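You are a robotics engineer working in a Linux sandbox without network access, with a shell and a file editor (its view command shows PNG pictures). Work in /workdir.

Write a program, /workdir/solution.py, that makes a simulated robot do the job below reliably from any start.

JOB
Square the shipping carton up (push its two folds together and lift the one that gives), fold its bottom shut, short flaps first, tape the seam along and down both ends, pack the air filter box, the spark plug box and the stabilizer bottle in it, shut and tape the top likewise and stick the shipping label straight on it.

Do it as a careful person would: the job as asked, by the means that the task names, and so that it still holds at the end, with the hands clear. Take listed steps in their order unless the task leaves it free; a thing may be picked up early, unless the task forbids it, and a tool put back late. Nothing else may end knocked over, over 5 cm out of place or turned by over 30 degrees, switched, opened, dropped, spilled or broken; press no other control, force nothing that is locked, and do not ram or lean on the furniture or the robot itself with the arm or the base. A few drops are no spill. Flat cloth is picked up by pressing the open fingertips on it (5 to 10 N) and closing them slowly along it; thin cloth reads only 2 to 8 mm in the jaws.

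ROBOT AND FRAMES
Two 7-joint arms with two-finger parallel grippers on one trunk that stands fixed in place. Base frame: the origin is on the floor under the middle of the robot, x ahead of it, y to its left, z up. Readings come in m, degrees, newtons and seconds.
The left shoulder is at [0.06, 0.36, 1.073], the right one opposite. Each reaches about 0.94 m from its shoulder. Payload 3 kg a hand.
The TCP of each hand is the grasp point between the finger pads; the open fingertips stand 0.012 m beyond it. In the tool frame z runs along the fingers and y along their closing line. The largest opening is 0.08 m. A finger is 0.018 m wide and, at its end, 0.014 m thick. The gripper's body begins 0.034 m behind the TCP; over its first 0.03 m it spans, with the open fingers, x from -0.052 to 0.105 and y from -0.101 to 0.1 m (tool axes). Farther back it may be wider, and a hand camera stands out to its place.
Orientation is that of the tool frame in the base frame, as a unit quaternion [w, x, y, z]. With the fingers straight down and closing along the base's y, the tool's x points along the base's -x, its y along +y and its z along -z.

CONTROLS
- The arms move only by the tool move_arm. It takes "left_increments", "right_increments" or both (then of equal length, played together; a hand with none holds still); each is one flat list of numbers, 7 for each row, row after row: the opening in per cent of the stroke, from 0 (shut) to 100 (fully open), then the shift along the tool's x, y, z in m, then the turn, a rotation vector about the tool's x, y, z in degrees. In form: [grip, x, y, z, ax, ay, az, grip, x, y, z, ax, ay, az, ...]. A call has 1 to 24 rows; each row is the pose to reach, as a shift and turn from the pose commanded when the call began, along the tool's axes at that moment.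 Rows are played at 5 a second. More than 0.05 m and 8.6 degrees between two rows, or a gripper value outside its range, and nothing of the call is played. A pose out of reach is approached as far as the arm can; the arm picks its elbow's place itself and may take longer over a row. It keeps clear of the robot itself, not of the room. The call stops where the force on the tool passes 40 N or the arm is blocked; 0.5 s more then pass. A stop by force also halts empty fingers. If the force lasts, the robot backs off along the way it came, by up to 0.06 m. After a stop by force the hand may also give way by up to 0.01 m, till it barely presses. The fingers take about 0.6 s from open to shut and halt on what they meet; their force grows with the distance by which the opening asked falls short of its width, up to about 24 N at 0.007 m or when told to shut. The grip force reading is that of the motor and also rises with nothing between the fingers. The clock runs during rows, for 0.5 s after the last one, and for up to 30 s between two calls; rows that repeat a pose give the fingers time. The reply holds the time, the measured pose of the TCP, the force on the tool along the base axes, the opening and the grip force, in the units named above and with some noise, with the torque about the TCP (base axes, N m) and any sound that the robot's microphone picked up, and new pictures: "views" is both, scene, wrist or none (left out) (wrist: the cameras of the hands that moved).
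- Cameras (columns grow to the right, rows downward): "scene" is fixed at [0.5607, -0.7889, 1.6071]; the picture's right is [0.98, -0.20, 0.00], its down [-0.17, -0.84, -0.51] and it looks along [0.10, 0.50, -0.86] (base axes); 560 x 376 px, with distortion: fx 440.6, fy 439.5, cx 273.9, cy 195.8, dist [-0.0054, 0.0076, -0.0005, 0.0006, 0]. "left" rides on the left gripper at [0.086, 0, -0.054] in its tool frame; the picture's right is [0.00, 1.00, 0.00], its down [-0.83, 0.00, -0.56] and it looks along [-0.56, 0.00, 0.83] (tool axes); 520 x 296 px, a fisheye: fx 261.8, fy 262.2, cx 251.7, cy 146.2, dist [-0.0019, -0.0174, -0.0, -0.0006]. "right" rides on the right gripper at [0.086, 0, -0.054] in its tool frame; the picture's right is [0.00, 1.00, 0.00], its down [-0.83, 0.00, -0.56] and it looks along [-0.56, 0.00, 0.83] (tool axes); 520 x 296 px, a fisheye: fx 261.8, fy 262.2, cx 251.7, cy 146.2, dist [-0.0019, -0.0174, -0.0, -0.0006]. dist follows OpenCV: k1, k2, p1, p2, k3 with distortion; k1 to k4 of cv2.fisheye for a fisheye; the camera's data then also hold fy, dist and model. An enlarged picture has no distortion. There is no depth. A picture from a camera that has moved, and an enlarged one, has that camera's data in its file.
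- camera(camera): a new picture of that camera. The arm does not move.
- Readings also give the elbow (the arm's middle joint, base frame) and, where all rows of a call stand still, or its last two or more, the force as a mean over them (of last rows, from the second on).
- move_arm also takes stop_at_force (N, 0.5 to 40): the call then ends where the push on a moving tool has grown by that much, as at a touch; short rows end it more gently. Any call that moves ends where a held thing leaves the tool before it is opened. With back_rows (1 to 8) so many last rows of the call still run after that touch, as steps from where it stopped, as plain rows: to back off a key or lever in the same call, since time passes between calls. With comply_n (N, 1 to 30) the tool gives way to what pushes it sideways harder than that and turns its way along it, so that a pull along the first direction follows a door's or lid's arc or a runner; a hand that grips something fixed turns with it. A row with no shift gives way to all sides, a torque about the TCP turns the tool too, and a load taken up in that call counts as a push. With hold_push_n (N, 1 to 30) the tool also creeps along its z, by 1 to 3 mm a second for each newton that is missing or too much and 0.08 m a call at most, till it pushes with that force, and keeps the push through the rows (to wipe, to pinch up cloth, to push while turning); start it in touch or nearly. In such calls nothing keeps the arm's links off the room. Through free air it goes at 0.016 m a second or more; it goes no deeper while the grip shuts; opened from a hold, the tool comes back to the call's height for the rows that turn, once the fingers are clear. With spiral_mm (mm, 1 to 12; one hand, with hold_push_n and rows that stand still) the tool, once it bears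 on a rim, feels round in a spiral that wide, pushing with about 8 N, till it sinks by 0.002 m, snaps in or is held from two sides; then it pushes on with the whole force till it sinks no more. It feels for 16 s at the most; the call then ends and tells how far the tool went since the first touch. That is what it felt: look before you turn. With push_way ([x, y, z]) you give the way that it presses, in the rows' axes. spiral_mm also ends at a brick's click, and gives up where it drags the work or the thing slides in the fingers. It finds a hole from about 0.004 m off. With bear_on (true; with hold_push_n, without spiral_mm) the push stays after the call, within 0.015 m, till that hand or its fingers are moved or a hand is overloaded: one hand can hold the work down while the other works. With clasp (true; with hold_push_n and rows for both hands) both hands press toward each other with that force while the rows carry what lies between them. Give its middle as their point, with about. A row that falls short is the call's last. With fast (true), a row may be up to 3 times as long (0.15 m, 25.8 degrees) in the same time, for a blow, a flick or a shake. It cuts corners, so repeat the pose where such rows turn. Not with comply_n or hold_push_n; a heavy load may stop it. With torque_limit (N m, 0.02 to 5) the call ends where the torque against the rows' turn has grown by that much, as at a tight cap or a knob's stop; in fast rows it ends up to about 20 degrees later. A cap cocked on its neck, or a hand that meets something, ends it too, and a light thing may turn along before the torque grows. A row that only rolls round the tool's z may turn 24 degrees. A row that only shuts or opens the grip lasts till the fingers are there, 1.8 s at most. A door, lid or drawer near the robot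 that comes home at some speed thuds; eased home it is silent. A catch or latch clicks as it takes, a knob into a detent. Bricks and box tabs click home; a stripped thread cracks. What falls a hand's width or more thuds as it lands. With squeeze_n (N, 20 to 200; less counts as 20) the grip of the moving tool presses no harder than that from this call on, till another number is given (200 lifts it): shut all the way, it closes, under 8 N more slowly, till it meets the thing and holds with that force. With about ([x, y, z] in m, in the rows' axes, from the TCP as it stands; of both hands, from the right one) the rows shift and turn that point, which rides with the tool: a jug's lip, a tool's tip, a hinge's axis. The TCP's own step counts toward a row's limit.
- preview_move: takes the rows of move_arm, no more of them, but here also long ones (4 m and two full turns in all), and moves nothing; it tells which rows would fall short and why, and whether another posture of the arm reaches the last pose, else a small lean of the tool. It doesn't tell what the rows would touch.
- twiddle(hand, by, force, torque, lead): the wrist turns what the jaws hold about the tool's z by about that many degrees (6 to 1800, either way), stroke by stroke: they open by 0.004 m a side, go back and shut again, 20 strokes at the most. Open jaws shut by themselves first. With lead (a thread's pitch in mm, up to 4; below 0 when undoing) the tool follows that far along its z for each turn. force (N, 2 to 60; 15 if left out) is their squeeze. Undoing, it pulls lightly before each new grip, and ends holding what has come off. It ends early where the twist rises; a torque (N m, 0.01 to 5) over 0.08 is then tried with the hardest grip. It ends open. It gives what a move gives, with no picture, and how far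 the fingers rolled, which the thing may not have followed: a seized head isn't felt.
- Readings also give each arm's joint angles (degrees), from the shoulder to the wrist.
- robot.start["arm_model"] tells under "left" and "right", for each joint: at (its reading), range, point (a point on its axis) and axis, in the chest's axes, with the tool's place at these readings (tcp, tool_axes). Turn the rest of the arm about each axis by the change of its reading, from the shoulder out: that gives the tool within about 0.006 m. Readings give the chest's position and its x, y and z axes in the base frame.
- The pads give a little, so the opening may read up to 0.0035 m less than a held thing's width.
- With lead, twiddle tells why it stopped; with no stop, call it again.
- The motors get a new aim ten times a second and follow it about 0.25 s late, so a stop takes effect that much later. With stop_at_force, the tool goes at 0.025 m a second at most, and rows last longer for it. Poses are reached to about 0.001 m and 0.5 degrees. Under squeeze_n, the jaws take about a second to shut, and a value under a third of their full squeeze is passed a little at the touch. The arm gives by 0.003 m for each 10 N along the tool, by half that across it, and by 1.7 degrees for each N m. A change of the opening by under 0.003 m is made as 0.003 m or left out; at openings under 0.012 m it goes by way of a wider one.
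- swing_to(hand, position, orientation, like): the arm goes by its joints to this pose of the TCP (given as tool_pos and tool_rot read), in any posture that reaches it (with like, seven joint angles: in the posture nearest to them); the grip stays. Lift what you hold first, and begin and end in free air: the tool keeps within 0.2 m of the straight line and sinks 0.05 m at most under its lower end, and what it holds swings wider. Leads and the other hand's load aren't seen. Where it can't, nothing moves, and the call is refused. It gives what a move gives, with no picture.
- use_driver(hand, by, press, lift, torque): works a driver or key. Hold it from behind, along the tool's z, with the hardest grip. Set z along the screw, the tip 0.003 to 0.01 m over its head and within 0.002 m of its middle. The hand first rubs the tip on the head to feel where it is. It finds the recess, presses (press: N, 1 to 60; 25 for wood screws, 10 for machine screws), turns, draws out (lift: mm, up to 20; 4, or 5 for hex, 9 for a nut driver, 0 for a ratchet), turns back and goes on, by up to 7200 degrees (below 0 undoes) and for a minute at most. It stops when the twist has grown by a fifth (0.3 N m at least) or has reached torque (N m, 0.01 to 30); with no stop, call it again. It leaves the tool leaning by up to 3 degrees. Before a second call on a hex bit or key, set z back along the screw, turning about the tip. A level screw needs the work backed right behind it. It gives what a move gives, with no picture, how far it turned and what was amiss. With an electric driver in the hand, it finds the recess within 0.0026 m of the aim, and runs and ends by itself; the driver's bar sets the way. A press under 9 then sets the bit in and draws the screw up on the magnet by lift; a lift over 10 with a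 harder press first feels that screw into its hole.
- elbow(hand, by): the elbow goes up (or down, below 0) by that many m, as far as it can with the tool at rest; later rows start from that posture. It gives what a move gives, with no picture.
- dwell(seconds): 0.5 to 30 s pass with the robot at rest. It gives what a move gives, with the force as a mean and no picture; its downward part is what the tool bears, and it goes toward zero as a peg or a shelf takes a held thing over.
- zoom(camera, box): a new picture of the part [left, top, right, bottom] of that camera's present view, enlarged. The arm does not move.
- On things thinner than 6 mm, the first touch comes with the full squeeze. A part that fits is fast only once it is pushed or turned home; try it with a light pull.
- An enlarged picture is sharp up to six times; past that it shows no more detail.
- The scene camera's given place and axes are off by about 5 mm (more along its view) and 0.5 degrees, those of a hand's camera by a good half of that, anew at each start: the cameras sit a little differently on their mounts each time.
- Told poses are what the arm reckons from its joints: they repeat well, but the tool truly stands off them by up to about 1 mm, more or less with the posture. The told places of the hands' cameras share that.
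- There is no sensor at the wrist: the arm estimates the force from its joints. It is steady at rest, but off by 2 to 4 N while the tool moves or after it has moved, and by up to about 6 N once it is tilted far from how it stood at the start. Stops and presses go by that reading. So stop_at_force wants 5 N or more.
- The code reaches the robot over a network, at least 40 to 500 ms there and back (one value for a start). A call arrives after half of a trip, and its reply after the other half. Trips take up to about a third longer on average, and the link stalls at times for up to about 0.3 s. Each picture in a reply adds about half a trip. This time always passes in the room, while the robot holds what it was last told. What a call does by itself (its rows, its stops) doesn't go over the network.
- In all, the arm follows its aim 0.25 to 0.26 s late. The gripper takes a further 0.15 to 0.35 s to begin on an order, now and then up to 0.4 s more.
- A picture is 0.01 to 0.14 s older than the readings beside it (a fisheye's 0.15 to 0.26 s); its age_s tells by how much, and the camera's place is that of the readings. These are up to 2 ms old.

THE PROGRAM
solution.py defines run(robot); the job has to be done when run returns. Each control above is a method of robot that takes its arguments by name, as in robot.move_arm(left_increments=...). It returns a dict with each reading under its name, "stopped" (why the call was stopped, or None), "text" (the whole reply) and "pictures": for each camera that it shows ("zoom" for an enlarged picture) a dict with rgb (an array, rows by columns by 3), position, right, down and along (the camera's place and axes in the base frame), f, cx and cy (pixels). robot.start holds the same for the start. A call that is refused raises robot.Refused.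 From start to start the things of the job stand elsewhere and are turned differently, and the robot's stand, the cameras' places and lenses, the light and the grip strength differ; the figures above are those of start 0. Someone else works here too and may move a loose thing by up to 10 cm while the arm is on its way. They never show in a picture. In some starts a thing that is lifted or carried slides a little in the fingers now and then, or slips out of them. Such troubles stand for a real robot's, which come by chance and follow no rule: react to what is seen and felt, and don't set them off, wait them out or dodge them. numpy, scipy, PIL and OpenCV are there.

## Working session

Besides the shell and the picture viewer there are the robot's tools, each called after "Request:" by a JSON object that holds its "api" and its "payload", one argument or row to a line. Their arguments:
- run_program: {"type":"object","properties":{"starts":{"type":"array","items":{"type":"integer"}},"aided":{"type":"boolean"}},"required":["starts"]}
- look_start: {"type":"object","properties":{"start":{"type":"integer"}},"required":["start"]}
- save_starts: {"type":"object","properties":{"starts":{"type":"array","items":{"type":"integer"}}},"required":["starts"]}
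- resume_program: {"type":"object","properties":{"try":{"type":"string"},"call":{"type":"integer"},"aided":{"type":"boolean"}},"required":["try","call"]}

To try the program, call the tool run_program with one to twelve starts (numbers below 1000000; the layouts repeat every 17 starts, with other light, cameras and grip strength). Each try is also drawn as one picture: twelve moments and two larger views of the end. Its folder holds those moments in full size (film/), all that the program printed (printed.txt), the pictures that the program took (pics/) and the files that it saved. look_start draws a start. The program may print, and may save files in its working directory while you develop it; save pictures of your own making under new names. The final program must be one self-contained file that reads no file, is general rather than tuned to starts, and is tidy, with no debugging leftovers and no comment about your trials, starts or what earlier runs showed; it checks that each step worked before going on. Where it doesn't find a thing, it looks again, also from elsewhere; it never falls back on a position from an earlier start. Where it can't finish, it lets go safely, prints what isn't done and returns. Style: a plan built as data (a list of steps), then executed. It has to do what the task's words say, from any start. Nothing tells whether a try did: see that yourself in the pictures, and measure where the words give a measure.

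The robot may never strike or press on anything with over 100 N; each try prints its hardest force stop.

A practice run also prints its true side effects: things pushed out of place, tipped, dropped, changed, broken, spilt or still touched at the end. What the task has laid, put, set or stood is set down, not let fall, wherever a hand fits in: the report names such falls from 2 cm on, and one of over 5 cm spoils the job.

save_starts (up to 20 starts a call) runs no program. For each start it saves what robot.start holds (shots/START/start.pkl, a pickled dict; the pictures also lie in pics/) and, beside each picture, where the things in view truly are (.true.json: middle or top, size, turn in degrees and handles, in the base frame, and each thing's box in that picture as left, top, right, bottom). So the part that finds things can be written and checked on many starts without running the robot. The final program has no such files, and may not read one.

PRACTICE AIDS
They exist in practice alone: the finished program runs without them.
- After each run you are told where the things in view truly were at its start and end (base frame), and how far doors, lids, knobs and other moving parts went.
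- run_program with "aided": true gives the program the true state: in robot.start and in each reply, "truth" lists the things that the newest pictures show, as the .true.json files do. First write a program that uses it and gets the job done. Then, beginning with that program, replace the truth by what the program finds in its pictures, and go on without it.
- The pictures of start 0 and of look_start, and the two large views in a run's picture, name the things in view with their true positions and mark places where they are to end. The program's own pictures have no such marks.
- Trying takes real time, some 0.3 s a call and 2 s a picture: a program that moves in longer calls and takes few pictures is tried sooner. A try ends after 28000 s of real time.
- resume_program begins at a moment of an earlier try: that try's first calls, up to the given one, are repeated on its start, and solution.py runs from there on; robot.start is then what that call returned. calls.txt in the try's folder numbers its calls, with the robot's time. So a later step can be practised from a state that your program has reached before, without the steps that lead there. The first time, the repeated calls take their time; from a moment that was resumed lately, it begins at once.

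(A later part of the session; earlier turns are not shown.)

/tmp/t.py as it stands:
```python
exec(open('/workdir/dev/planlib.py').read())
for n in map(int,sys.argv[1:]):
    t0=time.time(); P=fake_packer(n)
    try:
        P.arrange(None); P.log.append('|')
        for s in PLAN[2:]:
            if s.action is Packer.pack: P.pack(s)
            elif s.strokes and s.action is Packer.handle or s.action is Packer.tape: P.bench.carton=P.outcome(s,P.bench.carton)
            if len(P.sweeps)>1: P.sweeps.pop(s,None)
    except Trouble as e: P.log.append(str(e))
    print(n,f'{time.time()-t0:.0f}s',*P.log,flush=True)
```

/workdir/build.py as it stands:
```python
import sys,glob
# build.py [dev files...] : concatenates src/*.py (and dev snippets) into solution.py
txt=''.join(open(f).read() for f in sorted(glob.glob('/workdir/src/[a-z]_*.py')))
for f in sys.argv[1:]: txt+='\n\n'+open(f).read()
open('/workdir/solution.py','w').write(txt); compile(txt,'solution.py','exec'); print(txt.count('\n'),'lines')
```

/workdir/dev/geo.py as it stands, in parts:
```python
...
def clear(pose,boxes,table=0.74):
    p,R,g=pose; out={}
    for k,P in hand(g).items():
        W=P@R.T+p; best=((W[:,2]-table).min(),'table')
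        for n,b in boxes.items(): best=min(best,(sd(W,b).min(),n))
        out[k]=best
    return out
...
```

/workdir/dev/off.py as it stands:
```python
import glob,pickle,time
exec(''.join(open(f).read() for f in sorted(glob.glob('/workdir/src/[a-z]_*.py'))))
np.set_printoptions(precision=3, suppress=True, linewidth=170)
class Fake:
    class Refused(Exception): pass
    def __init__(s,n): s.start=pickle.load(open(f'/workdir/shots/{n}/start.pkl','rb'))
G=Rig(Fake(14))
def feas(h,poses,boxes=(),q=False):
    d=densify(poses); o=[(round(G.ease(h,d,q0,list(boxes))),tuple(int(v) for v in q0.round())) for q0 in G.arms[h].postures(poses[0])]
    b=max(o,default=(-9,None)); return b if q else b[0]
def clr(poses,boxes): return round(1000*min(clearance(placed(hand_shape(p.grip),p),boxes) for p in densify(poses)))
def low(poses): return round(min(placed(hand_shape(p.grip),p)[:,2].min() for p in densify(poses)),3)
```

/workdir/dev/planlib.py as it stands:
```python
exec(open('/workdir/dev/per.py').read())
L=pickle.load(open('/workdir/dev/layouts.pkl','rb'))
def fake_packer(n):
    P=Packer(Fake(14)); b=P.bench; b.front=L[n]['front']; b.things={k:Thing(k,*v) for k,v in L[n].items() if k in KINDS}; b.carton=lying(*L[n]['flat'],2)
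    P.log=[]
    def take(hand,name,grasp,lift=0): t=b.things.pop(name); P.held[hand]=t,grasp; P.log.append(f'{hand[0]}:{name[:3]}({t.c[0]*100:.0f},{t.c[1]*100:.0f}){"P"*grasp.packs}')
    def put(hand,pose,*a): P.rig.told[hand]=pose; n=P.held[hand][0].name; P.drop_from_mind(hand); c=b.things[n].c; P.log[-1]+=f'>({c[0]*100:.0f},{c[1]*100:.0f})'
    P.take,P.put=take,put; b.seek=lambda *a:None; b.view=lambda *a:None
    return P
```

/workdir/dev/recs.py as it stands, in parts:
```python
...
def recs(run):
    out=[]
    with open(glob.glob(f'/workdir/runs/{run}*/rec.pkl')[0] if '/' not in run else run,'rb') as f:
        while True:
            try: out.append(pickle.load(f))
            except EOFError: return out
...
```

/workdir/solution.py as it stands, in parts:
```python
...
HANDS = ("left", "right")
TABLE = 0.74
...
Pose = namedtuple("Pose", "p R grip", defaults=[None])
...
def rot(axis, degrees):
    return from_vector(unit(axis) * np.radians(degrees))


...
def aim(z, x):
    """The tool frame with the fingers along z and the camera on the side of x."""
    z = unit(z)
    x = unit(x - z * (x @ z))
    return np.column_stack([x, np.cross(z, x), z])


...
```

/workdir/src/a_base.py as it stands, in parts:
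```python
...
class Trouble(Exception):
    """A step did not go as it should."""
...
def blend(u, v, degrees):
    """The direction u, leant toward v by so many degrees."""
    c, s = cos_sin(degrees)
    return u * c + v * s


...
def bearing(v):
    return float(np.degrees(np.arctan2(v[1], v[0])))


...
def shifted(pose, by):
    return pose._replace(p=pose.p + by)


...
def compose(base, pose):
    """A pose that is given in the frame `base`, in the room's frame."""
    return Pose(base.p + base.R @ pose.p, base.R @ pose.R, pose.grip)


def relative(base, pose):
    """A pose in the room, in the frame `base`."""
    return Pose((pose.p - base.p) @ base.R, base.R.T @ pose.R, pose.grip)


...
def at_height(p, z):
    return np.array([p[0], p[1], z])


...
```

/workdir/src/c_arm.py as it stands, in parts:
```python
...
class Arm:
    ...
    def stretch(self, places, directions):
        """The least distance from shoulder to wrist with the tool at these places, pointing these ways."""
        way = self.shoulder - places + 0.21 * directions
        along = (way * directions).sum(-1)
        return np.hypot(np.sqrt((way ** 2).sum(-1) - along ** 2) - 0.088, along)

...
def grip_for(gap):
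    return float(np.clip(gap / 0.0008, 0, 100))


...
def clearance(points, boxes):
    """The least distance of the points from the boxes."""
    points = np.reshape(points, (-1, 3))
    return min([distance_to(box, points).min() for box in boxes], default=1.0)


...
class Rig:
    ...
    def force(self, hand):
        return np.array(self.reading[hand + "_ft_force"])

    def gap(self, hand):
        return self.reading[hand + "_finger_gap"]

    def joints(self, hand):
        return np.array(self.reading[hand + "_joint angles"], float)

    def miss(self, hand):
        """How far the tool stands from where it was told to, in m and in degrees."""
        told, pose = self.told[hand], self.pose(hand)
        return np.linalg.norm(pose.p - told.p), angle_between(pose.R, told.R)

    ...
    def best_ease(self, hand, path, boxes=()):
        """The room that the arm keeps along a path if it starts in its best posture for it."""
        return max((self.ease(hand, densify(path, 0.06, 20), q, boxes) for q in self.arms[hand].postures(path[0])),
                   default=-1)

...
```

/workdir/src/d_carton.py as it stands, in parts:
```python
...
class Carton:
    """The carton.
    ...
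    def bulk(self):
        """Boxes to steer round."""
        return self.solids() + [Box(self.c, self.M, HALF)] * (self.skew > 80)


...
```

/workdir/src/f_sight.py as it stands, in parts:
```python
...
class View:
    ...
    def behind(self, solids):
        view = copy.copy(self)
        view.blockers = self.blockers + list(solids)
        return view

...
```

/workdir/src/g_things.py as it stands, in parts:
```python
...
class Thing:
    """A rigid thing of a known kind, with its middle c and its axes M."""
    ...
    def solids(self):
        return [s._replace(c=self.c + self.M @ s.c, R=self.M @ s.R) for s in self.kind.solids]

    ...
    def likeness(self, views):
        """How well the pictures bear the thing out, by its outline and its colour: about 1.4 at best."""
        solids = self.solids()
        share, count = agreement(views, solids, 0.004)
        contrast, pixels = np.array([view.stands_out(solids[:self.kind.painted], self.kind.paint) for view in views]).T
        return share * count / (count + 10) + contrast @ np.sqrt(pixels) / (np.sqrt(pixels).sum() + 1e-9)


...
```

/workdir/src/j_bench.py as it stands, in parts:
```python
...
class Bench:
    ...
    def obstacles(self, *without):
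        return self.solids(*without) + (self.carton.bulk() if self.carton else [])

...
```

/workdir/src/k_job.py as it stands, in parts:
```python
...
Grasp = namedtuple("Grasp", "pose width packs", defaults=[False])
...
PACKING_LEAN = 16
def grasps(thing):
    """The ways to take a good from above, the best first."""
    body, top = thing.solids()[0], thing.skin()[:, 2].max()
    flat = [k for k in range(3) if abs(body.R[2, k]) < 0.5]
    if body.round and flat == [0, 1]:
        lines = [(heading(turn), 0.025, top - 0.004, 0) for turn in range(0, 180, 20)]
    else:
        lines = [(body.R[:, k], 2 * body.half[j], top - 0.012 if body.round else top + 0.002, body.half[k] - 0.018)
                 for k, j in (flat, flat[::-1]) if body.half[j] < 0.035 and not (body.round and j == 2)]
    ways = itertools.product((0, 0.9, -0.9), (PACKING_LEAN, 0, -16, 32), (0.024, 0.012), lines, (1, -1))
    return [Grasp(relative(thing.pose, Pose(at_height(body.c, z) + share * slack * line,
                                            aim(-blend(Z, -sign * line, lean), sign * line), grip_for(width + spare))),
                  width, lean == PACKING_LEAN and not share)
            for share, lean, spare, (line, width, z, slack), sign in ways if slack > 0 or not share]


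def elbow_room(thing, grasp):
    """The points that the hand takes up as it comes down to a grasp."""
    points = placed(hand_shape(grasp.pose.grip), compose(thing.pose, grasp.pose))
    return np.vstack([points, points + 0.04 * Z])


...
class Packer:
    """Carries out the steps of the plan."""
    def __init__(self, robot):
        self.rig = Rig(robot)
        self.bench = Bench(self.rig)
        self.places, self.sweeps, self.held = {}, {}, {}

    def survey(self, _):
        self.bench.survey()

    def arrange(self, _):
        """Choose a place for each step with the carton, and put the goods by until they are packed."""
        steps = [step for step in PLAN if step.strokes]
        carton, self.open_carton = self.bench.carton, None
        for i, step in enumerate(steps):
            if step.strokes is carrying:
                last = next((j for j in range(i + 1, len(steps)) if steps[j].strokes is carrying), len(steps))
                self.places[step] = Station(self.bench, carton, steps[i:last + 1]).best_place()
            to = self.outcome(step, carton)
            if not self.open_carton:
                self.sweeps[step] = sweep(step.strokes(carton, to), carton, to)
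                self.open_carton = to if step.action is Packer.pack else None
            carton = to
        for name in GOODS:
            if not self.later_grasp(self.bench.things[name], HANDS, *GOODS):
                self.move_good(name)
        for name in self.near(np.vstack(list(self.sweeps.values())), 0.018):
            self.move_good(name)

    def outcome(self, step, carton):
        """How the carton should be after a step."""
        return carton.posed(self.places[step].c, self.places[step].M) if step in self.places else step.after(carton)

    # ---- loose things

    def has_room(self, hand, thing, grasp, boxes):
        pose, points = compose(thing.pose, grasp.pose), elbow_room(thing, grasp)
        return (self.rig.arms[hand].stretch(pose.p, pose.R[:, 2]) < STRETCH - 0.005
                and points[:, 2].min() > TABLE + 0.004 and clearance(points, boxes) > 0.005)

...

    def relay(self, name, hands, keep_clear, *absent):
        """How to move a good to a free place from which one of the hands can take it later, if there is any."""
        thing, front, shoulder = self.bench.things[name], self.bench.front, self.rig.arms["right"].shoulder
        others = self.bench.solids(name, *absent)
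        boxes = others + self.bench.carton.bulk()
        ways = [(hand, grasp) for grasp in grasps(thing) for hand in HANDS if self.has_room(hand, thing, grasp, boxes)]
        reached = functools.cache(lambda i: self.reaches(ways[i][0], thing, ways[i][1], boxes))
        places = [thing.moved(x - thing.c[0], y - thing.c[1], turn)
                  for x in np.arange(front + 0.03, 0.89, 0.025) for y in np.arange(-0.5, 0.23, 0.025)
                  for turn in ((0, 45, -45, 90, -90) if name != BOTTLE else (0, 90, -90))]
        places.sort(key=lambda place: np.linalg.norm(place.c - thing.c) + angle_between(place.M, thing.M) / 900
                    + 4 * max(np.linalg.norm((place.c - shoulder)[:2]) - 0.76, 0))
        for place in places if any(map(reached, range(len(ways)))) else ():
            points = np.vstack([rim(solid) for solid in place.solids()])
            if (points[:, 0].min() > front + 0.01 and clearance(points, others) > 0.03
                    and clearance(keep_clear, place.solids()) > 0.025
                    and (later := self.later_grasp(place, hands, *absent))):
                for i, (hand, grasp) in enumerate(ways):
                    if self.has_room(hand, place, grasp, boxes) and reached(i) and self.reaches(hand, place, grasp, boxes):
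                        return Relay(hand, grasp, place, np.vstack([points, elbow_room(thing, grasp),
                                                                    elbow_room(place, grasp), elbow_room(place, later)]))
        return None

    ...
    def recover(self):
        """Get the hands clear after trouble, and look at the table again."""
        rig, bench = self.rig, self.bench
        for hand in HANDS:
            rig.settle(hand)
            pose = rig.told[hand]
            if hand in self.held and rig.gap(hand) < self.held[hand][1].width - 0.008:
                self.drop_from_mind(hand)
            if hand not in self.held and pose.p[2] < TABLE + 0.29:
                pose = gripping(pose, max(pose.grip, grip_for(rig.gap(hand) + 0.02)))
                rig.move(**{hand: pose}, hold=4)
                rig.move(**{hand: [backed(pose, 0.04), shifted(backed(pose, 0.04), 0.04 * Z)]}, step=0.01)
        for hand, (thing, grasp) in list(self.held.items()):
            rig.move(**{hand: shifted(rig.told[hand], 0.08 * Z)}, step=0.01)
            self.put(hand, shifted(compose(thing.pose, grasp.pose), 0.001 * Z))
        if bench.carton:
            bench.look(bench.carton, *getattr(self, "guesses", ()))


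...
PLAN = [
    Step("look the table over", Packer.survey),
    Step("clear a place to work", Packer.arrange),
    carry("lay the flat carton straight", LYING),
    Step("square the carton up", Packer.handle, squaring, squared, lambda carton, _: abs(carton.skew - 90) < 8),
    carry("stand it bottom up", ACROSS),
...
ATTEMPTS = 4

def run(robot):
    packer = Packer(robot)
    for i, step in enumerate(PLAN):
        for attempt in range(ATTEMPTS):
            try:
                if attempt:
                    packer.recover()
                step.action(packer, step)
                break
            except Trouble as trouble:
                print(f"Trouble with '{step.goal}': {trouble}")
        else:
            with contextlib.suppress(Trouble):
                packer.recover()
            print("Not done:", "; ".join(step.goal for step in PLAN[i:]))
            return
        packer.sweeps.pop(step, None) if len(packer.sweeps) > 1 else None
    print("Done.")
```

```bash
cd /workdir && python3 - <<'E'
p='src/k_job.py'; s=open(p).read()
a=s.index('    ways = itertools.product((0, 0.9, -0.9)'); b=s.index('def elbow_room')
s=s[:a]+'''    ways = itertools.product((0, 10, -10), (0, 0.9, -0.9), (PACKING_LEAN, 0, -16, 32), (0.024, 0.012), lines, (1, -1))
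    return [Grasp(relative(thing.pose, Pose(at_height(body.c, z - abs(roll) * 0.0003) + share * slack * line,
                                            rot(line, roll) @ aim(-blend(Z, -sign * line, lean), sign * line),
                                            grip_for(width + spare))),
                  width, lean == PACKING_LEAN and not share and not roll)
            for roll, share, lean, spare, (line, width, z, slack), sign in ways if slack > 0 or not (share or roll)]


'''+s[b:]
a=s.index('    def has_room'); b=s.index('    def relay')
s=s[:a]+'''    def has_room(self, hand, thing, grasp, boxes, spare=0.0):
        pose, points = compose(thing.pose, grasp.pose), elbow_room(thing, grasp)
        return (self.rig.arms[hand].stretch(pose.p, pose.R[:, 2]) < STRETCH - 0.005 - spare
                and points[:, 2].min() > TABLE + 0.004 and clearance(points, boxes) > 0.005 + spare)

    def reaches(self, hand, thing, grasp, boxes, spare=0.0):
        pose = compose(thing.pose, grasp.pose)
        return self.rig.best_ease(hand, [shifted(pose, 0.07 * Z), pose], boxes) > 9 + 500 * spare

    def later_grasp(self, thing, hands, absent=(), spare=0.0):
        """A grasp for when the carton stands open: the right hand's to pack a good, or the left's to hand it over."""
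        boxes = self.bench.solids(thing.name, *absent) + self.open_carton.bulk()
        return next((grasp for hand in hands[::-1] for grasp in grasps(thing) if (grasp.packs or hand == "left")
                     and all(test(hand, thing, grasp, boxes, spare) for test in (self.has_room, self.reaches))), None)

'''+s[b:]
s=s.replace("self.later_grasp(place, hands, *absent)","self.later_grasp(place, hands, absent, 0.008)").replace("HANDS, *GOODS)","HANDS, GOODS, 0.003)")
open(p,'w').write(s)
E
(timeout 550 python3 /tmp/t.py 0 1 9 2 3 4 5 6 > /tmp/o1.txt 2>&1 &  timeout 550 python3 /tmp/t.py 10 11 14 7 8 12 13 15 16 > /tmp/o2.txt 2>&1; wait); cat /tmp/o1.txt /tmp/o2.txt; cat dev/rec.py dev/recs.py; ls runs/069_start4 2>/dev/null | head; ls runs | tail -5; head -5 runs/064*/calls.txt
```

```text
0 22s r:spa(82,-21)>(58,8) l:air(61,-7)P>(63,18) | r:air(63,18)P>(62,-26) r:spa(58,8)P>(69,-26) r:sta(68,9)P>(66,-25)
1 10s l:air(65,8)P>(58,15) r:spa(76,1)>(76,5) | r:air(58,15)P>(63,-22) l:spa(76,5)>(66,5) r:spa(66,5)P>(70,-22) r:sta(73,12)P>(67,-21)
9 29s r:air(69,-7)P>(63,18) l:air(63,18)P>(66,20) l:sta(67,5)P>(78,15) r:spa(92,-17)>(66,8) | l:air(66,20)P>(63,20) r:air(63,20)P>(67,-19) r:spa(66,8)P>(74,-19) l:sta(78,15)P>(68,8) r:sta(68,8)P>(71,-18)
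2 14s r:spa(74,-2)P>(68,10) l:sta(62,-6)P>(78,18) | l:air(67,21)P>(61,8) r:air(61,8)P>(63,-22) r:spa(68,10)P>(70,-22) l:sta(78,18)P>(68,8) r:sta(68,8)P>(67,-21)
3 7s l:air(67,9)P>(63,15) | r:air(63,15)P>(67,-18) l:spa(76,6)P>(71,5) r:spa(71,5)P>(74,-18) l:sta(78,20)P>(66,10) r:sta(66,10)P>(71,-17)
4 10s l:air(69,-13)P>(61,15) l:sta(63,-3)P>(63,23) | l:air(61,15)>(63,13) r:air(63,13)P>(62,-24) r:spa(71,6)P>(69,-24) r:sta(63,23)P>(66,-23)
5 13s l:spa(61,-16)P>(58,23) | l:air(60,7)>(58,8) r:air(58,8)P>(63,-23) r:spa(58,23)P>(70,-23) l:sta(75,15)P>(66,10) r:sta(66,10)P>(67,-22)
6 6s | l:air(64,19)P>(61,15) r:air(61,15)P>(63,-22) l:spa(74,7)P>(68,8) r:spa(68,8)P>(70,-22) l:sta(75,22)P>(63,13) r:sta(63,13)P>(67,-21)
10 5s the air filter box cannot be moved
11 15s l:air(62,-0)P>(63,15) l:spa(73,1)>(73,20) | l:air(63,15)>(63,8) r:air(63,8)P>(67,-18) l:spa(73,20)P>(63,15) r:spa(63,15)P>(74,-18) r:sta(73,10)P>(71,-17)
14 7s l:air(62,10)P>(61,18) | r:air(61,18)P>(63,-22) r:spa(74,5)P>(70,-22) l:sta(83,15)P>(68,8) r:sta(68,8)P>(67,-21)
7 9s l:air(68,-5)P>(58,20) r:spa(72,-13)P>(76,5) l:sta(65,9)P>(68,15) | r:air(58,20)P>(63,-22) r:spa(76,5)P>(70,-22) r:sta(68,15)P>(67,-21)
8 8s l:spa(69,1)P>(63,15) | l:air(79,14)P>(71,8) r:air(71,8)P>(67,-18) r:spa(63,15)P>(74,-18) l:sta(89,20)>(68,8) r:sta(68,8)P>(71,-17)
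12 7s r:spa(74,1)>(61,15) l:air(64,2)P>(71,10) | r:air(71,10)P>(63,-22) r:spa(61,15)P>(70,-22) l:sta(81,17)P>(68,8) r:sta(68,8)P>(67,-21)
13 9s l:air(64,9)>(63,13) | l:air(63,13)>(63,8) r:air(63,8)P>(63,-22) l:spa(74,16)P>(68,8) r:spa(68,8)P>(70,-22) r:sta(60,20)P>(67,-21)
15 11s r:air(64,-8)P>(61,13) l:sta(62,-0)P>(58,23) | r:air(61,13)P>(62,-27) l:spa(76,9)P>(68,8) r:spa(68,8)P>(69,-27) r:sta(58,23)P>(66,-26)
16 7s l:air(63,8)P>(63,13) l:spa(63,-3)P>(73,3) | r:air(63,13)P>(63,-22) r:spa(73,3)P>(70,-22) l:sta(76,16)P>(68,8) r:sta(68,8)P>(67,-21)
import pickle as _pk
def _plain(v):
    if isinstance(v,dict): return {k:_plain(x) for k,x in v.items()}
    if isinstance(v,(list,tuple)): return [_plain(x) for x in v]
    if v is None or isinstance(v,(str,int,float,bool,np.ndarray,np.generic)): return v
    return dict(_plain(vars(v)),_class=type(v).__name__)
def record(tag,**kw):
    with open('rec.pkl','ab') as f: f.write(_pk.dumps(_plain(dict(tag=tag,**kw))))
import pickle,glob
def recs(run):
    out=[]
    with open(glob.glob(f'/workdir/runs/{run}*/rec.pkl')[0] if '/' not in run else run,'rb') as f:
        while True:
            try: out.append(pickle.load(f))
            except EOFError: return out
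def sheet(ims,cols=3,name='a'):
    import cv2,numpy as np
    h=max(i.shape[0] for i in ims); w=max(i.shape[1] for i in ims)
    ims=[np.pad(i,((0,h-i.shape[0]),(0,w-i.shape[1]),(0,0))) for i in ims]
    ims+=[ims[0]*0]*(-len(ims)%cols)
    cv2.imwrite(f'/workdir/v/{name}.png',np.vstack([np.hstack(ims[i:i+cols]) for i in range(0,len(ims),cols)])[...,::-1])
calls.txt
film
film.png
pics
printed.txt
rec.pkl
solution.py
068_start8
069_start0
069_start13
069_start4
069_start8
1 0.1 s camera
2 3.0 s move_arm
3 5.6 s move_arm
4 7.2 s move_arm
5 8.6 s move_arm
```

View /workdir/start0/pics/000_scene.png

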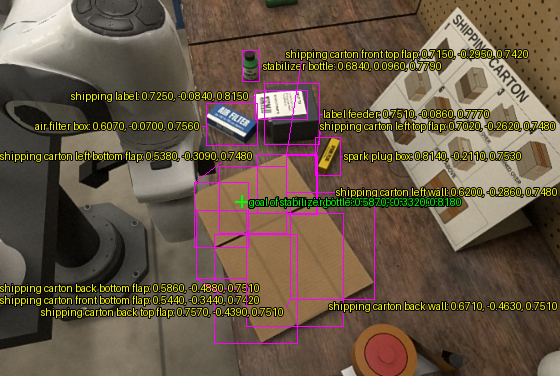

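```bash
cd /workdir && cat > /tmp/d.py <<'E'
exec(open('/workdir/dev/planlib.py').read())
P=fake_packer(10); t=P.bench.things[AIR_FILTER]
print(t.c,P.bench.things[FEEDER].c)
for g in grasps(t):
    pose=compose(t.pose,g.pose); pts=elbow_room(t,g)
    if g.pose.grip>90 and clearance(pts,P.bench.solids(AIR_FILTER,*GOODS))>0.003: print(pose.p,pose.R[:,2],round(bearing(pose.R[:,0])),[round(float(G.arms[h].stretch(pose.p,pose.R[:,2])),3) for h in HANDS],[round(clearance(pts,P.bench.things[k].solids())*1000) for k in (FEEDER,SPARK_PLUG,BOTTLE)], round(G.best_ease('left',[shifted(pose,.07*Z),pose])))
E
python3 /tmp/d.py
```

```text
[0.804 0.101 0.756] [ 0.847 -0.027  0.815]
[0.835 0.119 0.774] [-0.453 -0.275 -0.848] -149 [0.813, 0.95] [7, 111, 106] -1
[0.804 0.101 0.771] [-0.149 -0.286 -0.947] -152 [0.72, 0.853] [5, 81, 45] -5
[0.804 0.101 0.771] [ 0.09  -0.148 -0.985] 31 [0.682, 0.794] [4, 84, 56] 29
[0.804 0.101 0.771] [ 0.09  -0.148 -0.985] -149 [0.682, 0.794] [4, 70, 30] 29
[0.804 0.101 0.771] [-0.149 -0.286 -0.947] 28 [0.72, 0.853] [5, 81, 72] -5
[0.835 0.119 0.771] [-0.149 -0.286 -0.947] -152 [0.745, 0.889] [13, 113, 73] -1
[0.835 0.119 0.771] [ 0.09  -0.148 -0.985] 31 [0.705, 0.829] [8, 113, 88] 14
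[0.835 0.119 0.771] [ 0.09  -0.148 -0.985] -149 [0.705, 0.829] [8, 91, 47] 14
[0.835 0.119 0.771] [-0.149 -0.286 -0.947] 28 [0.745, 0.889] [13, 113, 103] -1
[0.835 0.119 0.771] [-0.376 -0.401 -0.835] -155 [0.791, 0.952] [17, 111, 98] -1
[0.774 0.082 0.771] [ 0.09  -0.148 -0.985] 31 [0.659, 0.759] [3, 55, 31] 39
[0.774 0.082 0.771] [ 0.09  -0.148 -0.985] -149 [0.659, 0.759] [3, 55, 28] 39
```

```bash
cd /workdir && sed -i 's/product((0, 10, -10), (0, 0.9/product((0, 14, -14), (0, 0.9/' src/k_job.py && python3 /tmp/t.py 10 && cat runs/069_start0/printed.txt | head -20; python3 - <<'E'
import sys; sys.path.insert(0,'/workdir/dev')
from recs import recs
r=[x for x in recs('069_start0') if x['tag']=='pic'][0]
t=r['truth']; t=t['things'] if isinstance(t,dict) else t
for x in t: print({k:v for k,v in x.items() if k!='box'})
E
ls runs/069_start0/pics | head
```

```text
10 6s l:spa(74,-2)P>(58,10) l:sta(67,9)P>(63,15) | l:air(80,10)>(68,5) r:air(68,5)P>(63,-22) r:spa(58,10)P>(70,-22) r:sta(63,15)P>(67,-21)
right t=6 | l e[-1. -0. -0.] 0.0 F[ 3.  0. -1.] g80.0 q[ 10 -35 -18 149 -11  65   0] | r e[-0.  0.  1.] 0.0 F[-1.  2. -1.] g80.0 q[ -6 -14   9 132   2  61   2]
right t=10 | l e[-1. -0. -0.] 0.0 F[ 3.  1. -1.] g80.0 q[ 10 -35 -18 149 -11  65   0] | r e[ 0. -0.  0.] 0.3 F[ 0. -0. -0.] g80.0 q[  3  15  18 107  -5  58  94]
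right t=17 | l e[-1. -0. -0.] 0.0 F[ 3.  0. -2.] g80.0 q[ 10 -35 -18 149 -11  65   0] | r e[-0.  0. -0.] 0.2 F[0. 1. 0.] g80.0 q[-32  20  20 101  -7  61 -80]
right t=21 | l e[-1. -0. -0.] 0.0 F[ 3.  0. -2.] g80.0 q[ 10 -35 -18 149 -11  65   0] | r e[-0.  1. -0.] 0.2 F[-1.  1. -2.] g80.0 q[-29  12  10 114  -2  54 -18]
left t=29 | l e[-0.  0.  0.] 0.2 F[-1.  0. -0.] g80.0 q[42 47 12 55 -9 79 68] | r e[ 0.  1. -0.] 0.3 F[-1. -0.  0.] g80.0 q[-36 -18   0 137   0  61 -36]
left t=34 | l e[-0.  0.  0.] 0.3 F[ 0. -0.  0.] g80.0 q[ 18  39  25  73 -16  72 -37] | r e[ 1.  1. -0.] 0.3 F[-1. -0. -1.] g80.0 q[-36 -18   0 137   0  61 -36]
left t=38 | l e[ 0.  0. -1.] 0.2 F[ 2. -0.  2.] g80.0 q[ 16  22  12 100  -5  59  31] | r e[ 0.  1. -0.] 0.3 F[-2.  1. -0.] g80.0 q[-36 -18   0 137   0  61 -36]
{'name': 'shipping carton', 'centre': [0.63, -0.319, 0.742], 'size': [0.22, 0.101, 0.004], 'yaw': -74.0, 'tilt': 0, 'foot_top_z': [0.74, 0.743]}
{'name': 'air filter box', 'centre': [0.607, -0.07, 0.756], 'size': [0.115, 0.054, 0.032], 'yaw': -45.0, 'tilt': 0, 'foot_top_z': [0.74, 0.772]}
{'name': 'shipping carton inside', 'top': [0.587, -0.332, 0.818], 'size': [0.208, 0.138], 'yaw': -74.0}
{'name': 'spark plug box', 'centre': [0.814, -0.211, 0.753], 'size': [0.09, 0.026, 0.026], 'yaw': -126.0, 'tilt': 0, 'foot_top_z': [0.74, 0.766]}
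{'name': 'stabilizer bottle', 'centre': [0.684, 0.096, 0.779], 'size': [0.042, 0.042, 0.079], 'yaw': -14.0, 'tilt': 0, 'foot_top_z': [0.74, 0.819]}
{'name': 'shipping label', 'centre': [0.725, -0.084, 0.815], 'size': [0.076, 0.114, 0.0], 'yaw': -94.0, 'tilt': 0, 'foot_top_z': [0.814, 0.816]}
{'name': 'shipping carton left bottom flap', 'centre': [0.538, -0.309, 0.748], 'handles': [[0.516, -0.34, 0.749]], 'moves': 'turns', 'axis': [0.28, -0.96, 0.03], 'pivot': [0.575, -0.299, 0.748], 'now': 0.0, 'shut_open': [90.0, 0.0]}
{'name': 'shipping carton front bottom flap', 'centre': [0.544, -0.344, 0.742], 'handles': [[0.506, -0.318, 0.742]], 'moves': 'turns', 'axis': [-0.28, 0.96, 0.0], 'pivot': [0.581, -0.333, 0.742], 'now': 0.0, 'shut_open': [90.0, 0.0]}
{'name': 'shipping carton left wall', 'centre': [0.62, -0.286, 0.748], 'moves': 'turns', 'axis': [-0.96, -0.28, 0.0], 'pivot': [0.641, -0.358, 0.749], 'now': 2.0, 'shut_open': [90.0, 0.0]}
{'name': 'shipping carton back bottom flap', 'centre': [0.586, -0.488, 0.751], 'handles': [[0.567, -0.531, 0.751]], 'moves': 'turns', 'axis': [0.28, -0.96, 0.0], 'pivot': [0.623, -0.477, 0.751], 'now': 0.0, 'shut_open': [90.0, 0.0]}
{'name': 'shipping carton left top flap', 'centre': [0.702, -0.262, 0.748], 'handles': [[0.73, -0.254, 0.748]], 'moves': 'turns', 'axis': [-0.28, 0.96, -0.03], 'pivot': [0.665, -0.273, 0.748], 'now': 0.0, 'shut_open': [90.0, 0.0]}
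{'name': 'shipping carton back wall', 'centre': [0.671, -0.463, 0.751], 'moves': 'turns', 'axis': [-0.96, -0.28, 0.0], 'pivot': [0.702, -0.569, 0.749], 'now': 178.0, 'shut_open': [90.0, 0.0]}
{'name': 'shipping carton front top flap', 'centre': [0.715, -0.295, 0.742], 'handles': [[0.744, -0.286, 0.742]], 'moves': 'turns', 'axis': [0.28, -0.96, 0.0], 'pivot': [0.678, -0.305, 0.742], 'now': 0.0, 'shut_open': [90.0, 0.0]}
{'name': 'shipping carton back top flap', 'centre': [0.757, -0.439, 0.751], 'handles': [[0.785, -0.43, 0.751]], 'moves': 'turns', 'axis': [-0.28, 0.96, 0.0], 'pivot': [0.72, -0.449, 0.751], 'now': 0.0, 'shut_open': [90.0, 0.0]}
{'name': 'pawl block', 'centre': [0.69, 0.465, 0.748], 'size': [0.052, 0.064, 0.016], 'yaw': -90.0, 'tilt': 0, 'foot_top_z': [0.74, 0.756]}
{'name': 'label feeder', 'centre': [0.751, -0.086, 0.777], 'size': [0.12, 0.118, 0.075], 'yaw': -94.0, 'tilt': 0, 'foot_top_z': [0.74, 0.815]}
000_left.json
000_left.png
000_right.json
000_right.png
000_scene.json
000_scene.png
004_right.json
004_right.png
006_right.json
006_right.png
```

```bash
cd /workdir && python3 - <<'E'
p='src/k_job.py'; s=open(p).read()
a=s.index('def run(robot):')
s=s[:a]+'''def run(robot):
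    Packer(robot).work(PLAN)
'''
s=s.replace('''        self.places, self.sweeps, self.held = {}, {}, {}

''','''        self.places, self.sweeps, self.held = {}, {}, {}
        self.open_carton, self.guesses = None, ()

    def work(self, plan):
        for i, step in enumerate(plan):
            if not self.accomplish(step):
                with contextlib.suppress(Trouble):
                    self.recover()
                print("Not done:", "; ".join(step.goal for step in plan[i:]))
                return
        print("Done.")

    def accomplish(self, step):
        """Whether a step could be done, at the first attempt or a later one."""
        for attempt in range(ATTEMPTS):
            try:
                if attempt:
                    self.recover()
                step.action(self, step)
            except Trouble as trouble:
                print(f"Trouble with '{step.goal}': {trouble}")
            else:
                if step.action is not Packer.pack:
                    self.sweeps.pop(step, None)
                self.guesses = ()
                return True
        return False

''')
s=s.replace('*getattr(self, "guesses", ())','*self.guesses')
open(p,'w').write(s)
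E
cat > dev/shim.py <<'E'
import pickle as _pk, base64 as _b64, time as _time
np.set_printoptions(precision=4, suppress=True, linewidth=200)
TRUTH={}; FRESH={}; S=dict(n=0,rig=None,pic=None)
def log(*a):
    with open('log.txt','a') as f: print(f"[{S['n']} {S['rig'].reading['clock']:.0f}s]" if S['rig'] else '',*a,file=f)
def record(tag,**kw):
    with open('rec.pkl','ab') as f: f.write(_pk.dumps(dict(tag=tag,n=S['n'],**kw)))
def mm(v): return np.round(np.asarray(v,float)*1000,1)
def cst(k): return dict(c=k.c,M=k.M,flaps=k.flaps,far_flaps=k.far_flaps,skew=k.skew) if k else None
def tst(d): return {n:(t.c,t.M) for n,t in d.items()}
def _take(r):
    t=r.get('truth')
    if t:
        if isinstance(t,dict): t=t.get('things',[])
        FRESH.clear(); FRESH.update({x['name'].replace('shipping carton ',''):x for x in t}); TRUTH.update(FRESH)
def wrap_method(cls,name):
    old=getattr(cls,name)
    def deco(f): setattr(cls,name,lambda self,*a,**k: f(old,self,*a,**k))
    return deco
@wrap_method(Rig,'call')
def _(old,self,control,**a):
    S['rig']=self; r=old(self,control,**a); S['n']+=1; _take(r)
    for l in r['text'].splitlines():
        if l.startswith('heard'): log('   **',l)
    if r.get('stopped'): log('   STOP',r['stopped'],[self.force(h).round() for h in HANDS])
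    if control=='swing_to': log('   swing',a['hand'],np.round(a['like']),'->',self.joints(a['hand']).round())
    if control=='camera': S['pic']=r['pictures'][a['camera']]
    with open('trace.txt','a') as f:
        print(S['n'],f"{self.reading['clock']:.1f}",control[:4],*(f"| {h[0]} {self.pose(h).p.round(4)} F{self.force(h).round().astype(int)} g{self.gap(h)*1000:.1f}" for h in HANDS),file=f)
    return r
def show(g,tag=''):
    log(tag,*(f" | {h[0]} e{np.round((g.pose(h).p-g.told[h].p)*1000)} {g.miss(h)[1]:.1f} F{g.force(h).round(0)} g{g.gap(h)*1000:.1f} q{g.joints(h).round().astype(int)}" for h in HANDS))
@wrap_method(Bench,'view')
def _(old,self,hand,*a,**k):
    v=old(self,hand,*a,**k); g=self.rig
    record('pic',hand=hand,pic={k:(np.asarray(x) if k=='rgb' else x) for k,x in S['pic'].items()},told={h:(*g.pose(h)[:2],g.told[h].grip) for h in HANDS},gap=g.gap(hand),truth=[dict(t) for t in FRESH.values()],
           mount=self.mounts[hand].copy(),carton=cst(self.carton),things=tst(self.things))
    return v
def carton_error(k):
    W=np.array([s.c for s in k.solids()[:4]]); T=[np.array(FRESH[n]['centre']) for n in ('shipping carton','back wall','left wall','right wall') if n in FRESH]
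    o=f"c{k.c.round(4)} a{k.a.round(2)} yaw{k.yaw:.1f} u{k.u.round(1)} skew{k.skew:.0f} fl{k.flaps.round()}"
    if T:
        E=np.array([W[np.linalg.norm(W-t,axis=1).argmin()]-t for t in T]); o+=f" ERR{mm(E.mean(0))} max{mm(np.linalg.norm(E,axis=1).max())}"
        if 'shipping carton' in FRESH: o+=f" tyaw{FRESH['shipping carton']['yaw']} tilt{FRESH['shipping carton']['tilt']}"
    return o+' '+' '.join(f"{''.join(w[0] for w in n.split())}={t['now']:.0f}" for n,t in sorted(FRESH.items()) if 'now' in t)
def thing_error(t):
    n={GUN:'red tape gun',FEEDER:'shipping label'}.get(t.name,t.name); x=FRESH.get(n)
    return f"{t.name} c{t.c.round(4)} yaw{bearing(t.M[:,0]):.0f}"+(f" ERR{mm(t.c-x['centre'])} tyaw{x['yaw']} tilt{x['tilt']}" if x and 'centre' in x else '')
_fc=fitted_carton
def fitted_carton(views,carton,*a,**k):
    r=_fc(views,carton,*a,**k); log(f'      fit share {r[0]:.2f}'); return r
@wrap_method(Bench,'look')
def _(old,self,*g,**k):
    record('look',guesses=[cst(x) for x in g]); r=old(self,*g,**k); log('   look',carton_error(self.carton)); return r
@wrap_method(Bench,'survey')
def _(old,self):
    old(self); FRESH.update(TRUTH); log('   flat',carton_error(self.carton),'front',round(self.front,3)); [log('     ',thing_error(t)) for t in self.things.values()]; log('   mounts',self.mounts)
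@wrap_method(Bench,'confirm')
def _(old,self,name,views,*a,**k):
    before=self.things[name].c; r=old(self,name,views,*a,**k); t=self.things[name]
    log('   confirm',r,f"{t.likeness([v.behind(self.obstacles(name)) for v in views]):.2f} moved{mm(t.c-before)}",thing_error(t)); return r
@wrap_method(Packer,'take')
def _(old,self,hand,name,*a,**k):
    log('   take',hand,name); old(self,hand,name,*a,**k); log('   taken gap',mm(self.rig.gap(hand)))
@wrap_method(Packer,'recover')
def _(old,self,*a): log('   recover'); old(self,*a)
_Trouble_init=Trouble.__init__
def _ti(self,*a): _Trouble_init(self,*a); log('   TROUBLE',*a)
Trouble.__init__=_ti
@wrap_method(Packer,'accomplish')
def _(old,self,step):
    i=PLAN.index(step); b=self.bench; S['rig']=self.rig
    log(f'== {i} {step.goal}  cpu{_time.process_time():.0f}')
    st=dict(n=S['n'],i=i,mounts=b.mounts,carton=cst(b.carton),front=b.front,things=tst(b.things),packed=tst(b.packed),told={h:tuple(p) for h,p in self.rig.told.items()},
        places={PLAN.index(s):cst(k) for s,k in self.places.items()},sweeps={PLAN.index(s):np.float32(p) for s,p in self.sweeps.items()},open=cst(self.open_carton),
        extra={k:v for k,v in vars(self).items() if k.startswith('homes')})
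    _pk.dump(st,open(f'state{i:02d}.pkl','wb'))
    if i>=STOP_AT: raise SystemExit
    return old(self,step)
STATE=None; STOP_AT=99
def restored(robot):
    P=Packer(robot); S['rig']=P.rig; _take(robot.start)
    if not STATE: return P,0
    import zlib; st=_pk.loads(zlib.decompress(_b64.b64decode(STATE))); b=P.bench; S['n']=st['n']; K=lambda d: Carton(**d) if d else None
    for h in HANDS: b.mounts[h][:]=st['mounts'][h]; P.rig.told[h]=Pose(*st['told'][h])
    b.carton,b.front,P.open_carton=K(st['carton']),st['front'],K(st['open'])
    b.things={n:Thing(n,*v) for n,v in st['things'].items()}; b.packed={n:Thing(n,*v) for n,v in st['packed'].items()}
    P.places={PLAN[i]:K(d) for i,d in st['places'].items()}; P.sweeps={PLAN[i]:np.float64(p) for i,p in st['sweeps'].items()}
    return P,st['i']
def run(robot):
    P,i=restored(robot)
    try: P.work(PLAN[i:])
    except SystemExit: pass
E
cat > mk.py <<'E'
# mk.py [from RUN STEP] [to STEP] [extra.py ...] : dev build
import sys,glob,pickle,base64,zlib,subprocess
a=sys.argv[1:]; o=''
if a[:1]==['from']:
    d=glob.glob(f'/workdir/runs/{a[1]}*')[0]; raw=open(f'{d}/state{int(a[2]):02d}.pkl','rb').read()
    o+=f"STATE={base64.b64encode(zlib.compress(raw))!r}\n"; print('try',d.split('/')[-1],'call',pickle.loads(raw)['n']); a=a[3:]
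if a[:1]==['to']: o+=f'STOP_AT={a[1]}\n'; a=a[2:]
open('/tmp/_st.py','w').write(o); subprocess.run(['python3','build.py','dev/shim.py','/tmp/_st.py',*a])
E
python3 mk.py to 9; python3 - <<'E'
exec(open('/workdir/dev/off.py').read())
for i,s in enumerate(PLAN): print(i,s.goal,end='; ')
E
```

```text
1973 lines
0 look the table over; 1 clear a place to work; 2 lay the flat carton straight; 3 square the carton up; 4 stand it bottom up; 5 fold the short bottom flaps in; 6 turn the carton to fold the long bottom flaps; 7 fold the long bottom flaps over them; 8 tape the bottom seam; 9 tip it on one end; 10 stand it on its bottom; 11 spread the short top flaps; 12 turn the carton for packing; 13 spread the long top flaps; 14 pack the air filter box; 15 pack the spark plug box; 16 pack the stabilizer bottle; 17 raise the long top flaps; 18 turn the carton to fold the short top flaps; 19 fold the short top flaps in; 20 turn the carton to fold the long top flaps; 21 fold the long top flaps over them; 22 tape the top seam; 23 stick the label on; 24 take the hands away; 
```

Request:
{"api": "run_program", "payload": {
  "starts": [14],
  "aided": true
}}

```text
start 14: the program crashed; ended at 93 s after 39 calls; force stops 0; side effects: none; picture: runs/070_start14/film.png
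truly, at the start (base frame, m): shipping carton middle [0.665, -0.193, 0.742], turned -93.0 degrees; air filter box middle [0.626, 0.103, 0.756], turned 55.0 degrees; shipping carton inside top [0.62, -0.191, 0.818], turned -93.0 degrees; spark plug box middle [0.751, 0.049, 0.753], turned 20.0 degrees; stabilizer bottle middle [0.834, 0.151, 0.779], turned 73.0 degrees; shipping label middle [0.865, 0.033, 0.815], turned -108.0 degrees; shipping carton back bottom flap middle [0.568, -0.338, 0.751], turned to 0.0 degrees (shut 90.0, open 0.0); shipping carton front bottom flap middle [0.576, -0.189, 0.742], turned to 0.0 degrees (shut 90.0, open 0.0); shipping carton left bottom flap middle [0.581, -0.154, 0.748], turned to 0.0 degrees (shut 90.0, open 0.0); shipping carton back wall middle [0.657, -0.343, 0.751], turned to 178.0 degrees (shut 90.0, open 0.0); shipping carton right bottom flap middle [0.571, -0.374, 0.744], turned to -0.0 degrees (shut 90.0, open 0.0); shipping carton left wall middle [0.666, -0.158, 0.748], turned to 2.0 degrees (shut 90.0, open 0.0); shipping carton right wall middle [0.655, -0.378, 0.744], turned to 2.0 degrees (shut 90.0, open 0.0); shipping carton back top flap middle [0.746, -0.347, 0.751], turned to 0.0 degrees (shut 90.0, open 0.0); shipping carton front top flap middle [0.753, -0.198, 0.742], turned to 0.0 degrees (shut 90.0, open 0.0); shipping carton left top flap middle [0.751, -0.162, 0.748], turned to 0.0 degrees (shut 90.0, open 0.0)
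truly, at the end (base frame, m): shipping carton middle [0.665, -0.193, 0.742], turned -93.0 degrees; air filter box middle [0.611, 0.176, 0.756], turned 56.0 degrees; shipping carton inside top [0.62, -0.191, 0.818], turned -93.0 degrees; spark plug box middle [0.732, 0.147, 0.753], turned 19.0 degrees; stabilizer bottle middle [0.834, 0.151, 0.779], turned 73.0 degrees; shipping label middle [0.865, 0.033, 0.815], turned -108.0 degrees; shipping carton left bottom flap middle [0.581, -0.154, 0.748], turned to 0.0 degrees (shut 90.0, open 0.0); shipping carton right bottom flap middle [0.571, -0.374, 0.744], turned to -0.0 degrees (shut 90.0, open 0.0); shipping carton back bottom flap middle [0.568, -0.338, 0.751], turned to 0.0 degrees (shut 90.0, open 0.0); shipping carton front bottom flap middle [0.576, -0.189, 0.742], turned to 0.0 degrees (shut 90.0, open 0.0); shipping carton right wall middle [0.655, -0.378, 0.744], turned to 2.0 degrees (shut 90.0, open 0.0); shipping carton left wall middle [0.666, -0.158, 0.748], turned to 2.0 degrees (shut 90.0, open 0.0); shipping carton back wall middle [0.657, -0.343, 0.751], turned to 178.0 degrees (shut 90.0, open 0.0); shipping carton right top flap middle [0.74, -0.382, 0.744], turned to -0.0 degrees (shut 90.0, open 0.0); shipping carton left top flap middle [0.751, -0.162, 0.748], turned to 0.0 degrees (shut 90.0, open 0.0); shipping carton back top flap middle [0.746, -0.347, 0.751], turned to 0.0 degrees (shut 90.0, open 0.0)
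truly, parts that move: shipping carton back bottom flap turns from 90 (shut) to 0 (open) degrees: 0 at the start, 0 to 0 on the way, 0 at the end; shipping carton front bottom flap turns from 90 (shut) to 0 (open) degrees: 0 at the start, 0 to 0 on the way, 0 at the end; shipping carton left bottom flap turns from 90 (shut) to 0 (open) degrees: 0 at the start, 0 to 0 on the way, 0 at the end; shipping carton back wall turns from 90 (shut) to 0 (open) degrees: 178 at the start, 178 to 178 on the way, 178 at the end; shipping carton right bottom flap turns from 90 (shut) to 0 (open) degrees: -0 at the start, -0 to -0 on the way, -0 at the end; shipping carton left wall turns from 90 (shut) to 0 (open) degrees: 2 at the start, 2 to 2 on the way, 2 at the end; shipping carton right wall turns from 90 (shut) to 0 (open) degrees: 2 at the start, 2 to 2 on the way, 2 at the end; shipping carton back top flap turns from 90 (shut) to 0 (open) degrees: 0 at the start, 0 to 0 on the way, 0 at the end
Trouble with 'clear a place to work': the spark plug box is not between the jaws
Traceback (most recent call last):
  File "solution.py", line 1969, in run
    try: P.work(PLAN[i:])
         ~~~~~~^^^^^^^^^^
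  File "solution.py", line 1512, in work
    if not self.accomplish(step):
           ~~~~~~~~~~~~~~~^^^^^^
  File "solution.py", line 1895, in <lambda>
    def deco(f): setattr(cls,name,lambda self,*a,**k: f(old,self,*a,**k))
                                                      ~^^^^^^^^^^^^^^^^^
  File "solution.py", line 1956, in _
    return old(self,step)
  File "solution.py", line 1525, in accomplish
    step.action(self, step)
    ~~~~~~~~~~~^^^^^^^^^^^^
  File "solution.py", line 1555, in arrange
    self.move_good(name)
    ~~~~~~~~~~~~~~^^^^^^
  File "solution.py", line 1606, in move_good
    relay = next(filter(None, (self.relay(name, hands, keep_clear, *absent) for hands, absent in choices)), None)
  File "solution.py", line 1606, in <genexpr>
    relay = next(filter(None, (self.relay(name, hands, keep_clear, *absent) for hands, absent in choices)), None)
                               ~~~~~~~~~~^^^^^^^^^^^^^^^^^^^^^^^^^^^^^^^^^^
  File "solution.py", line 1582, in relay
    boxes = others + self.bench.carton.bulk()
                     ~~~~~~~~~~~~~~~~~~~~~~^^
  File "solution.py", line 568, in bulk
    return self.solids() + [Box(self.c, self.M, HALF)] * (self.skew > 80)
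                           ~~~~~~~~~~~~~~~~~~~~~~~~~~~~^~~~~~~~~~~~~~~~~~
TypeError: can't multiply sequence by non-int of type 'numpy.bool'
```

```bash
cd /workdir && cat runs/070_start14/log.txt; tail -16 runs/070_start14/trace.txt; ls runs/070_start14/pics | grep png | tr '\n' ' '
```

```text
[0 0s] == 0 look the table over  cpu0
[16 34s]       fit share 0.55
[16 34s]       fit share 0.40
[16 34s]    flat c[ 0.661  -0.2683  0.7443] a[-0.05 -1.    0.  ] yaw-92.8 u[-1.  0.  0.] skew2 fl[ 0. -0.  0.  0.] ERR[ 0.2 -0.3 -2. ] max2.5 tyaw-93.0 tilt0 bbf=0 btf=0 bw=178 fbf=0 ftf=0 lbf=0 ltf=0 lw=2 rbf=-0 rtf=-0 rw=2 front 0.531
[16 34s]       leaflet c[ 1.0786 -0.2207  0.8711] yaw-4
[16 34s]       label feeder c[0.8618 0.0329 0.815 ] yaw-18 ERR[-3.2 -0.1  0. ] tyaw-108.0 tilt0
[16 34s]       tape gun c[ 0.7972 -0.5102  0.769 ] yaw1 ERR[ 0.2 -2.2  0. ] tyaw1.0 tilt0
[16 34s]       air filter box c[0.6251 0.101  0.756 ] yaw56 ERR[-0.9 -2.   0. ] tyaw55.0 tilt0
[16 34s]       spark plug box c[0.7489 0.0489 0.753 ] yaw19 ERR[-2.1 -0.1  0. ] tyaw20.0 tilt0
[16 34s]       stabilizer bottle c[0.8341 0.1494 0.7795] yaw-13 ERR[ 0.1 -1.6  0.5] tyaw73.0 tilt0
[16 34s]    mounts {'left': array([-0.0013,  0.0026,  0.0017, -0.0017,  0.002 , -0.0006]), 'right': array([ 0.001 ,  0.0014,  0.0087, -0.0051,  0.0049, -0.0014])}
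[16 34s] == 1 clear a place to work  cpu14
[16 34s]    take left air filter box
[18 56s]    confirm True 1.04 moved[-0.3  1.   0. ] air filter box c[0.6248 0.1019 0.756 ] yaw56 ERR[-1.2 -1.1  0. ] tyaw55.0 tilt0
[22 63s]    taken gap 50.3
[28 72s]    confirm True 0.83 moved[-0.6 -0.2  0. ] air filter box c[0.6104 0.1748 0.756 ] yaw57 ERR[-0.6 -1.2  0. ] tyaw56.0 tilt0
[28 72s]    take left spark plug box
[30 75s]    confirm True 1.09 moved[-1.  -0.3  0. ] spark plug box c[0.748  0.0486 0.753 ] yaw20 ERR[-3.  -0.4  0. ] tyaw20.0 tilt0
[33 81s]    TROUBLE the spark plug box is not between the jaws
[33 81s]    recover
[39 93s]       fit share 0.74
[39 93s]    look c[ 0.6607 -0.2688  0.7448] a[-0.05 -1.    0.  ] yaw-92.9 u[-1.  0.  0.] skew1 fl[0. 0. 0. 0.] ERR[-0.1 -0.8 -1.5] max3.2 tyaw-93.0 tilt0 bbf=0 btf=0 bw=178 fbf=0 lbf=0 ltf=0 lw=2 rbf=-0 rtf=-0 rw=2
24 66.3 move | l [0.6109 0.1749 0.7923] F[1 0 0] g50.3 | r [ 0.4201 -0.62    1.0798] F[-1  1  0] g80.0
25 67.8 move | l [0.6108 0.1754 0.7748] F[2 2 0] g50.3 | r [ 0.4202 -0.6199  1.0798] F[-1  1  0] g80.0
26 69.8 move | l [0.6108 0.1754 0.7748] F[2 2 0] g78.3 | r [ 0.4202 -0.6199  1.0798] F[-1  1  0] g80.0
27 71.5 move | l [0.6107 0.175  0.8446] F[ 0  1 -1] g78.3 | r [ 0.4202 -0.6199  1.0798] F[-1  1  0] g80.0
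28 71.5 came | l [0.6107 0.175  0.8446] F[ 0  1 -1] g78.3 | r [ 0.4202 -0.6199  1.0798] F[-1  1  0] g80.0
29 75.3 move | l [0.7486 0.0494 0.8377] F[ 0 -1  0] g50.3 | r [ 0.4202 -0.6199  1.0798] F[ 0  1 -1] g80.0
30 75.3 came | l [0.7486 0.0494 0.8377] F[ 0 -1  0] g50.3 | r [ 0.4202 -0.6199  1.0798] F[ 0  1 -1] g80.0
31 76.8 move | l [0.7477 0.0489 0.7927] F[0 0 1] g50.3 | r [ 0.42   -0.6199  1.0799] F[ 0  2 -1] g80.0
32 78.5 move | l [0.7478 0.0488 0.7687] F[2 0 1] g50.3 | r [ 0.4202 -0.6199  1.0799] F[0 2 0] g80.0
33 80.9 move | l [0.7478 0.0488 0.7686] F[1 0 1] g0.0 | r [ 0.4202 -0.6199  1.0798] F[0 1 0] g80.0
34 82.8 move | l [0.7478 0.0488 0.7686] F[1 0 1] g19.9 | r [ 0.4202 -0.6199  1.0798] F[0 1 0] g80.0
35 85.2 move | l [0.7372 0.0453 0.8465] F[1 2 1] g19.9 | r [ 0.4201 -0.62    1.0798] F[0 1 0] g80.0
36 89.5 move | l [ 0.5373 -0.0512  1.0428] F[2 1 0] g79.6 | r [ 0.4202 -0.6199  1.0798] F[0 1 0] g80.0
37 92.7 move | l [ 0.5374 -0.0511  1.0429] F[2 2 0] g79.6 | r [ 0.5363 -0.4842  1.0432] F[1 1 1] g80.0
38 92.7 came | l [ 0.5374 -0.0511  1.0429] F[2 2 0] g79.6 | r [ 0.5363 -0.4842  1.0432] F[1 1 1] g80.0
39 92.7 came | l [ 0.5374 -0.0511  1.0429] F[2 2 0] g79.6 | r [ 0.5363 -0.4842  1.0432] F[1 1 1] g80.0
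000_left.png 000_right.png 000_scene.png 003_right.png 006_right.png 009_right.png 011_right.png 015_left.png 018_left.png 021_left.png 024_left.png 036_left.png 039_left.png 049_left.png 050_right.png 
```

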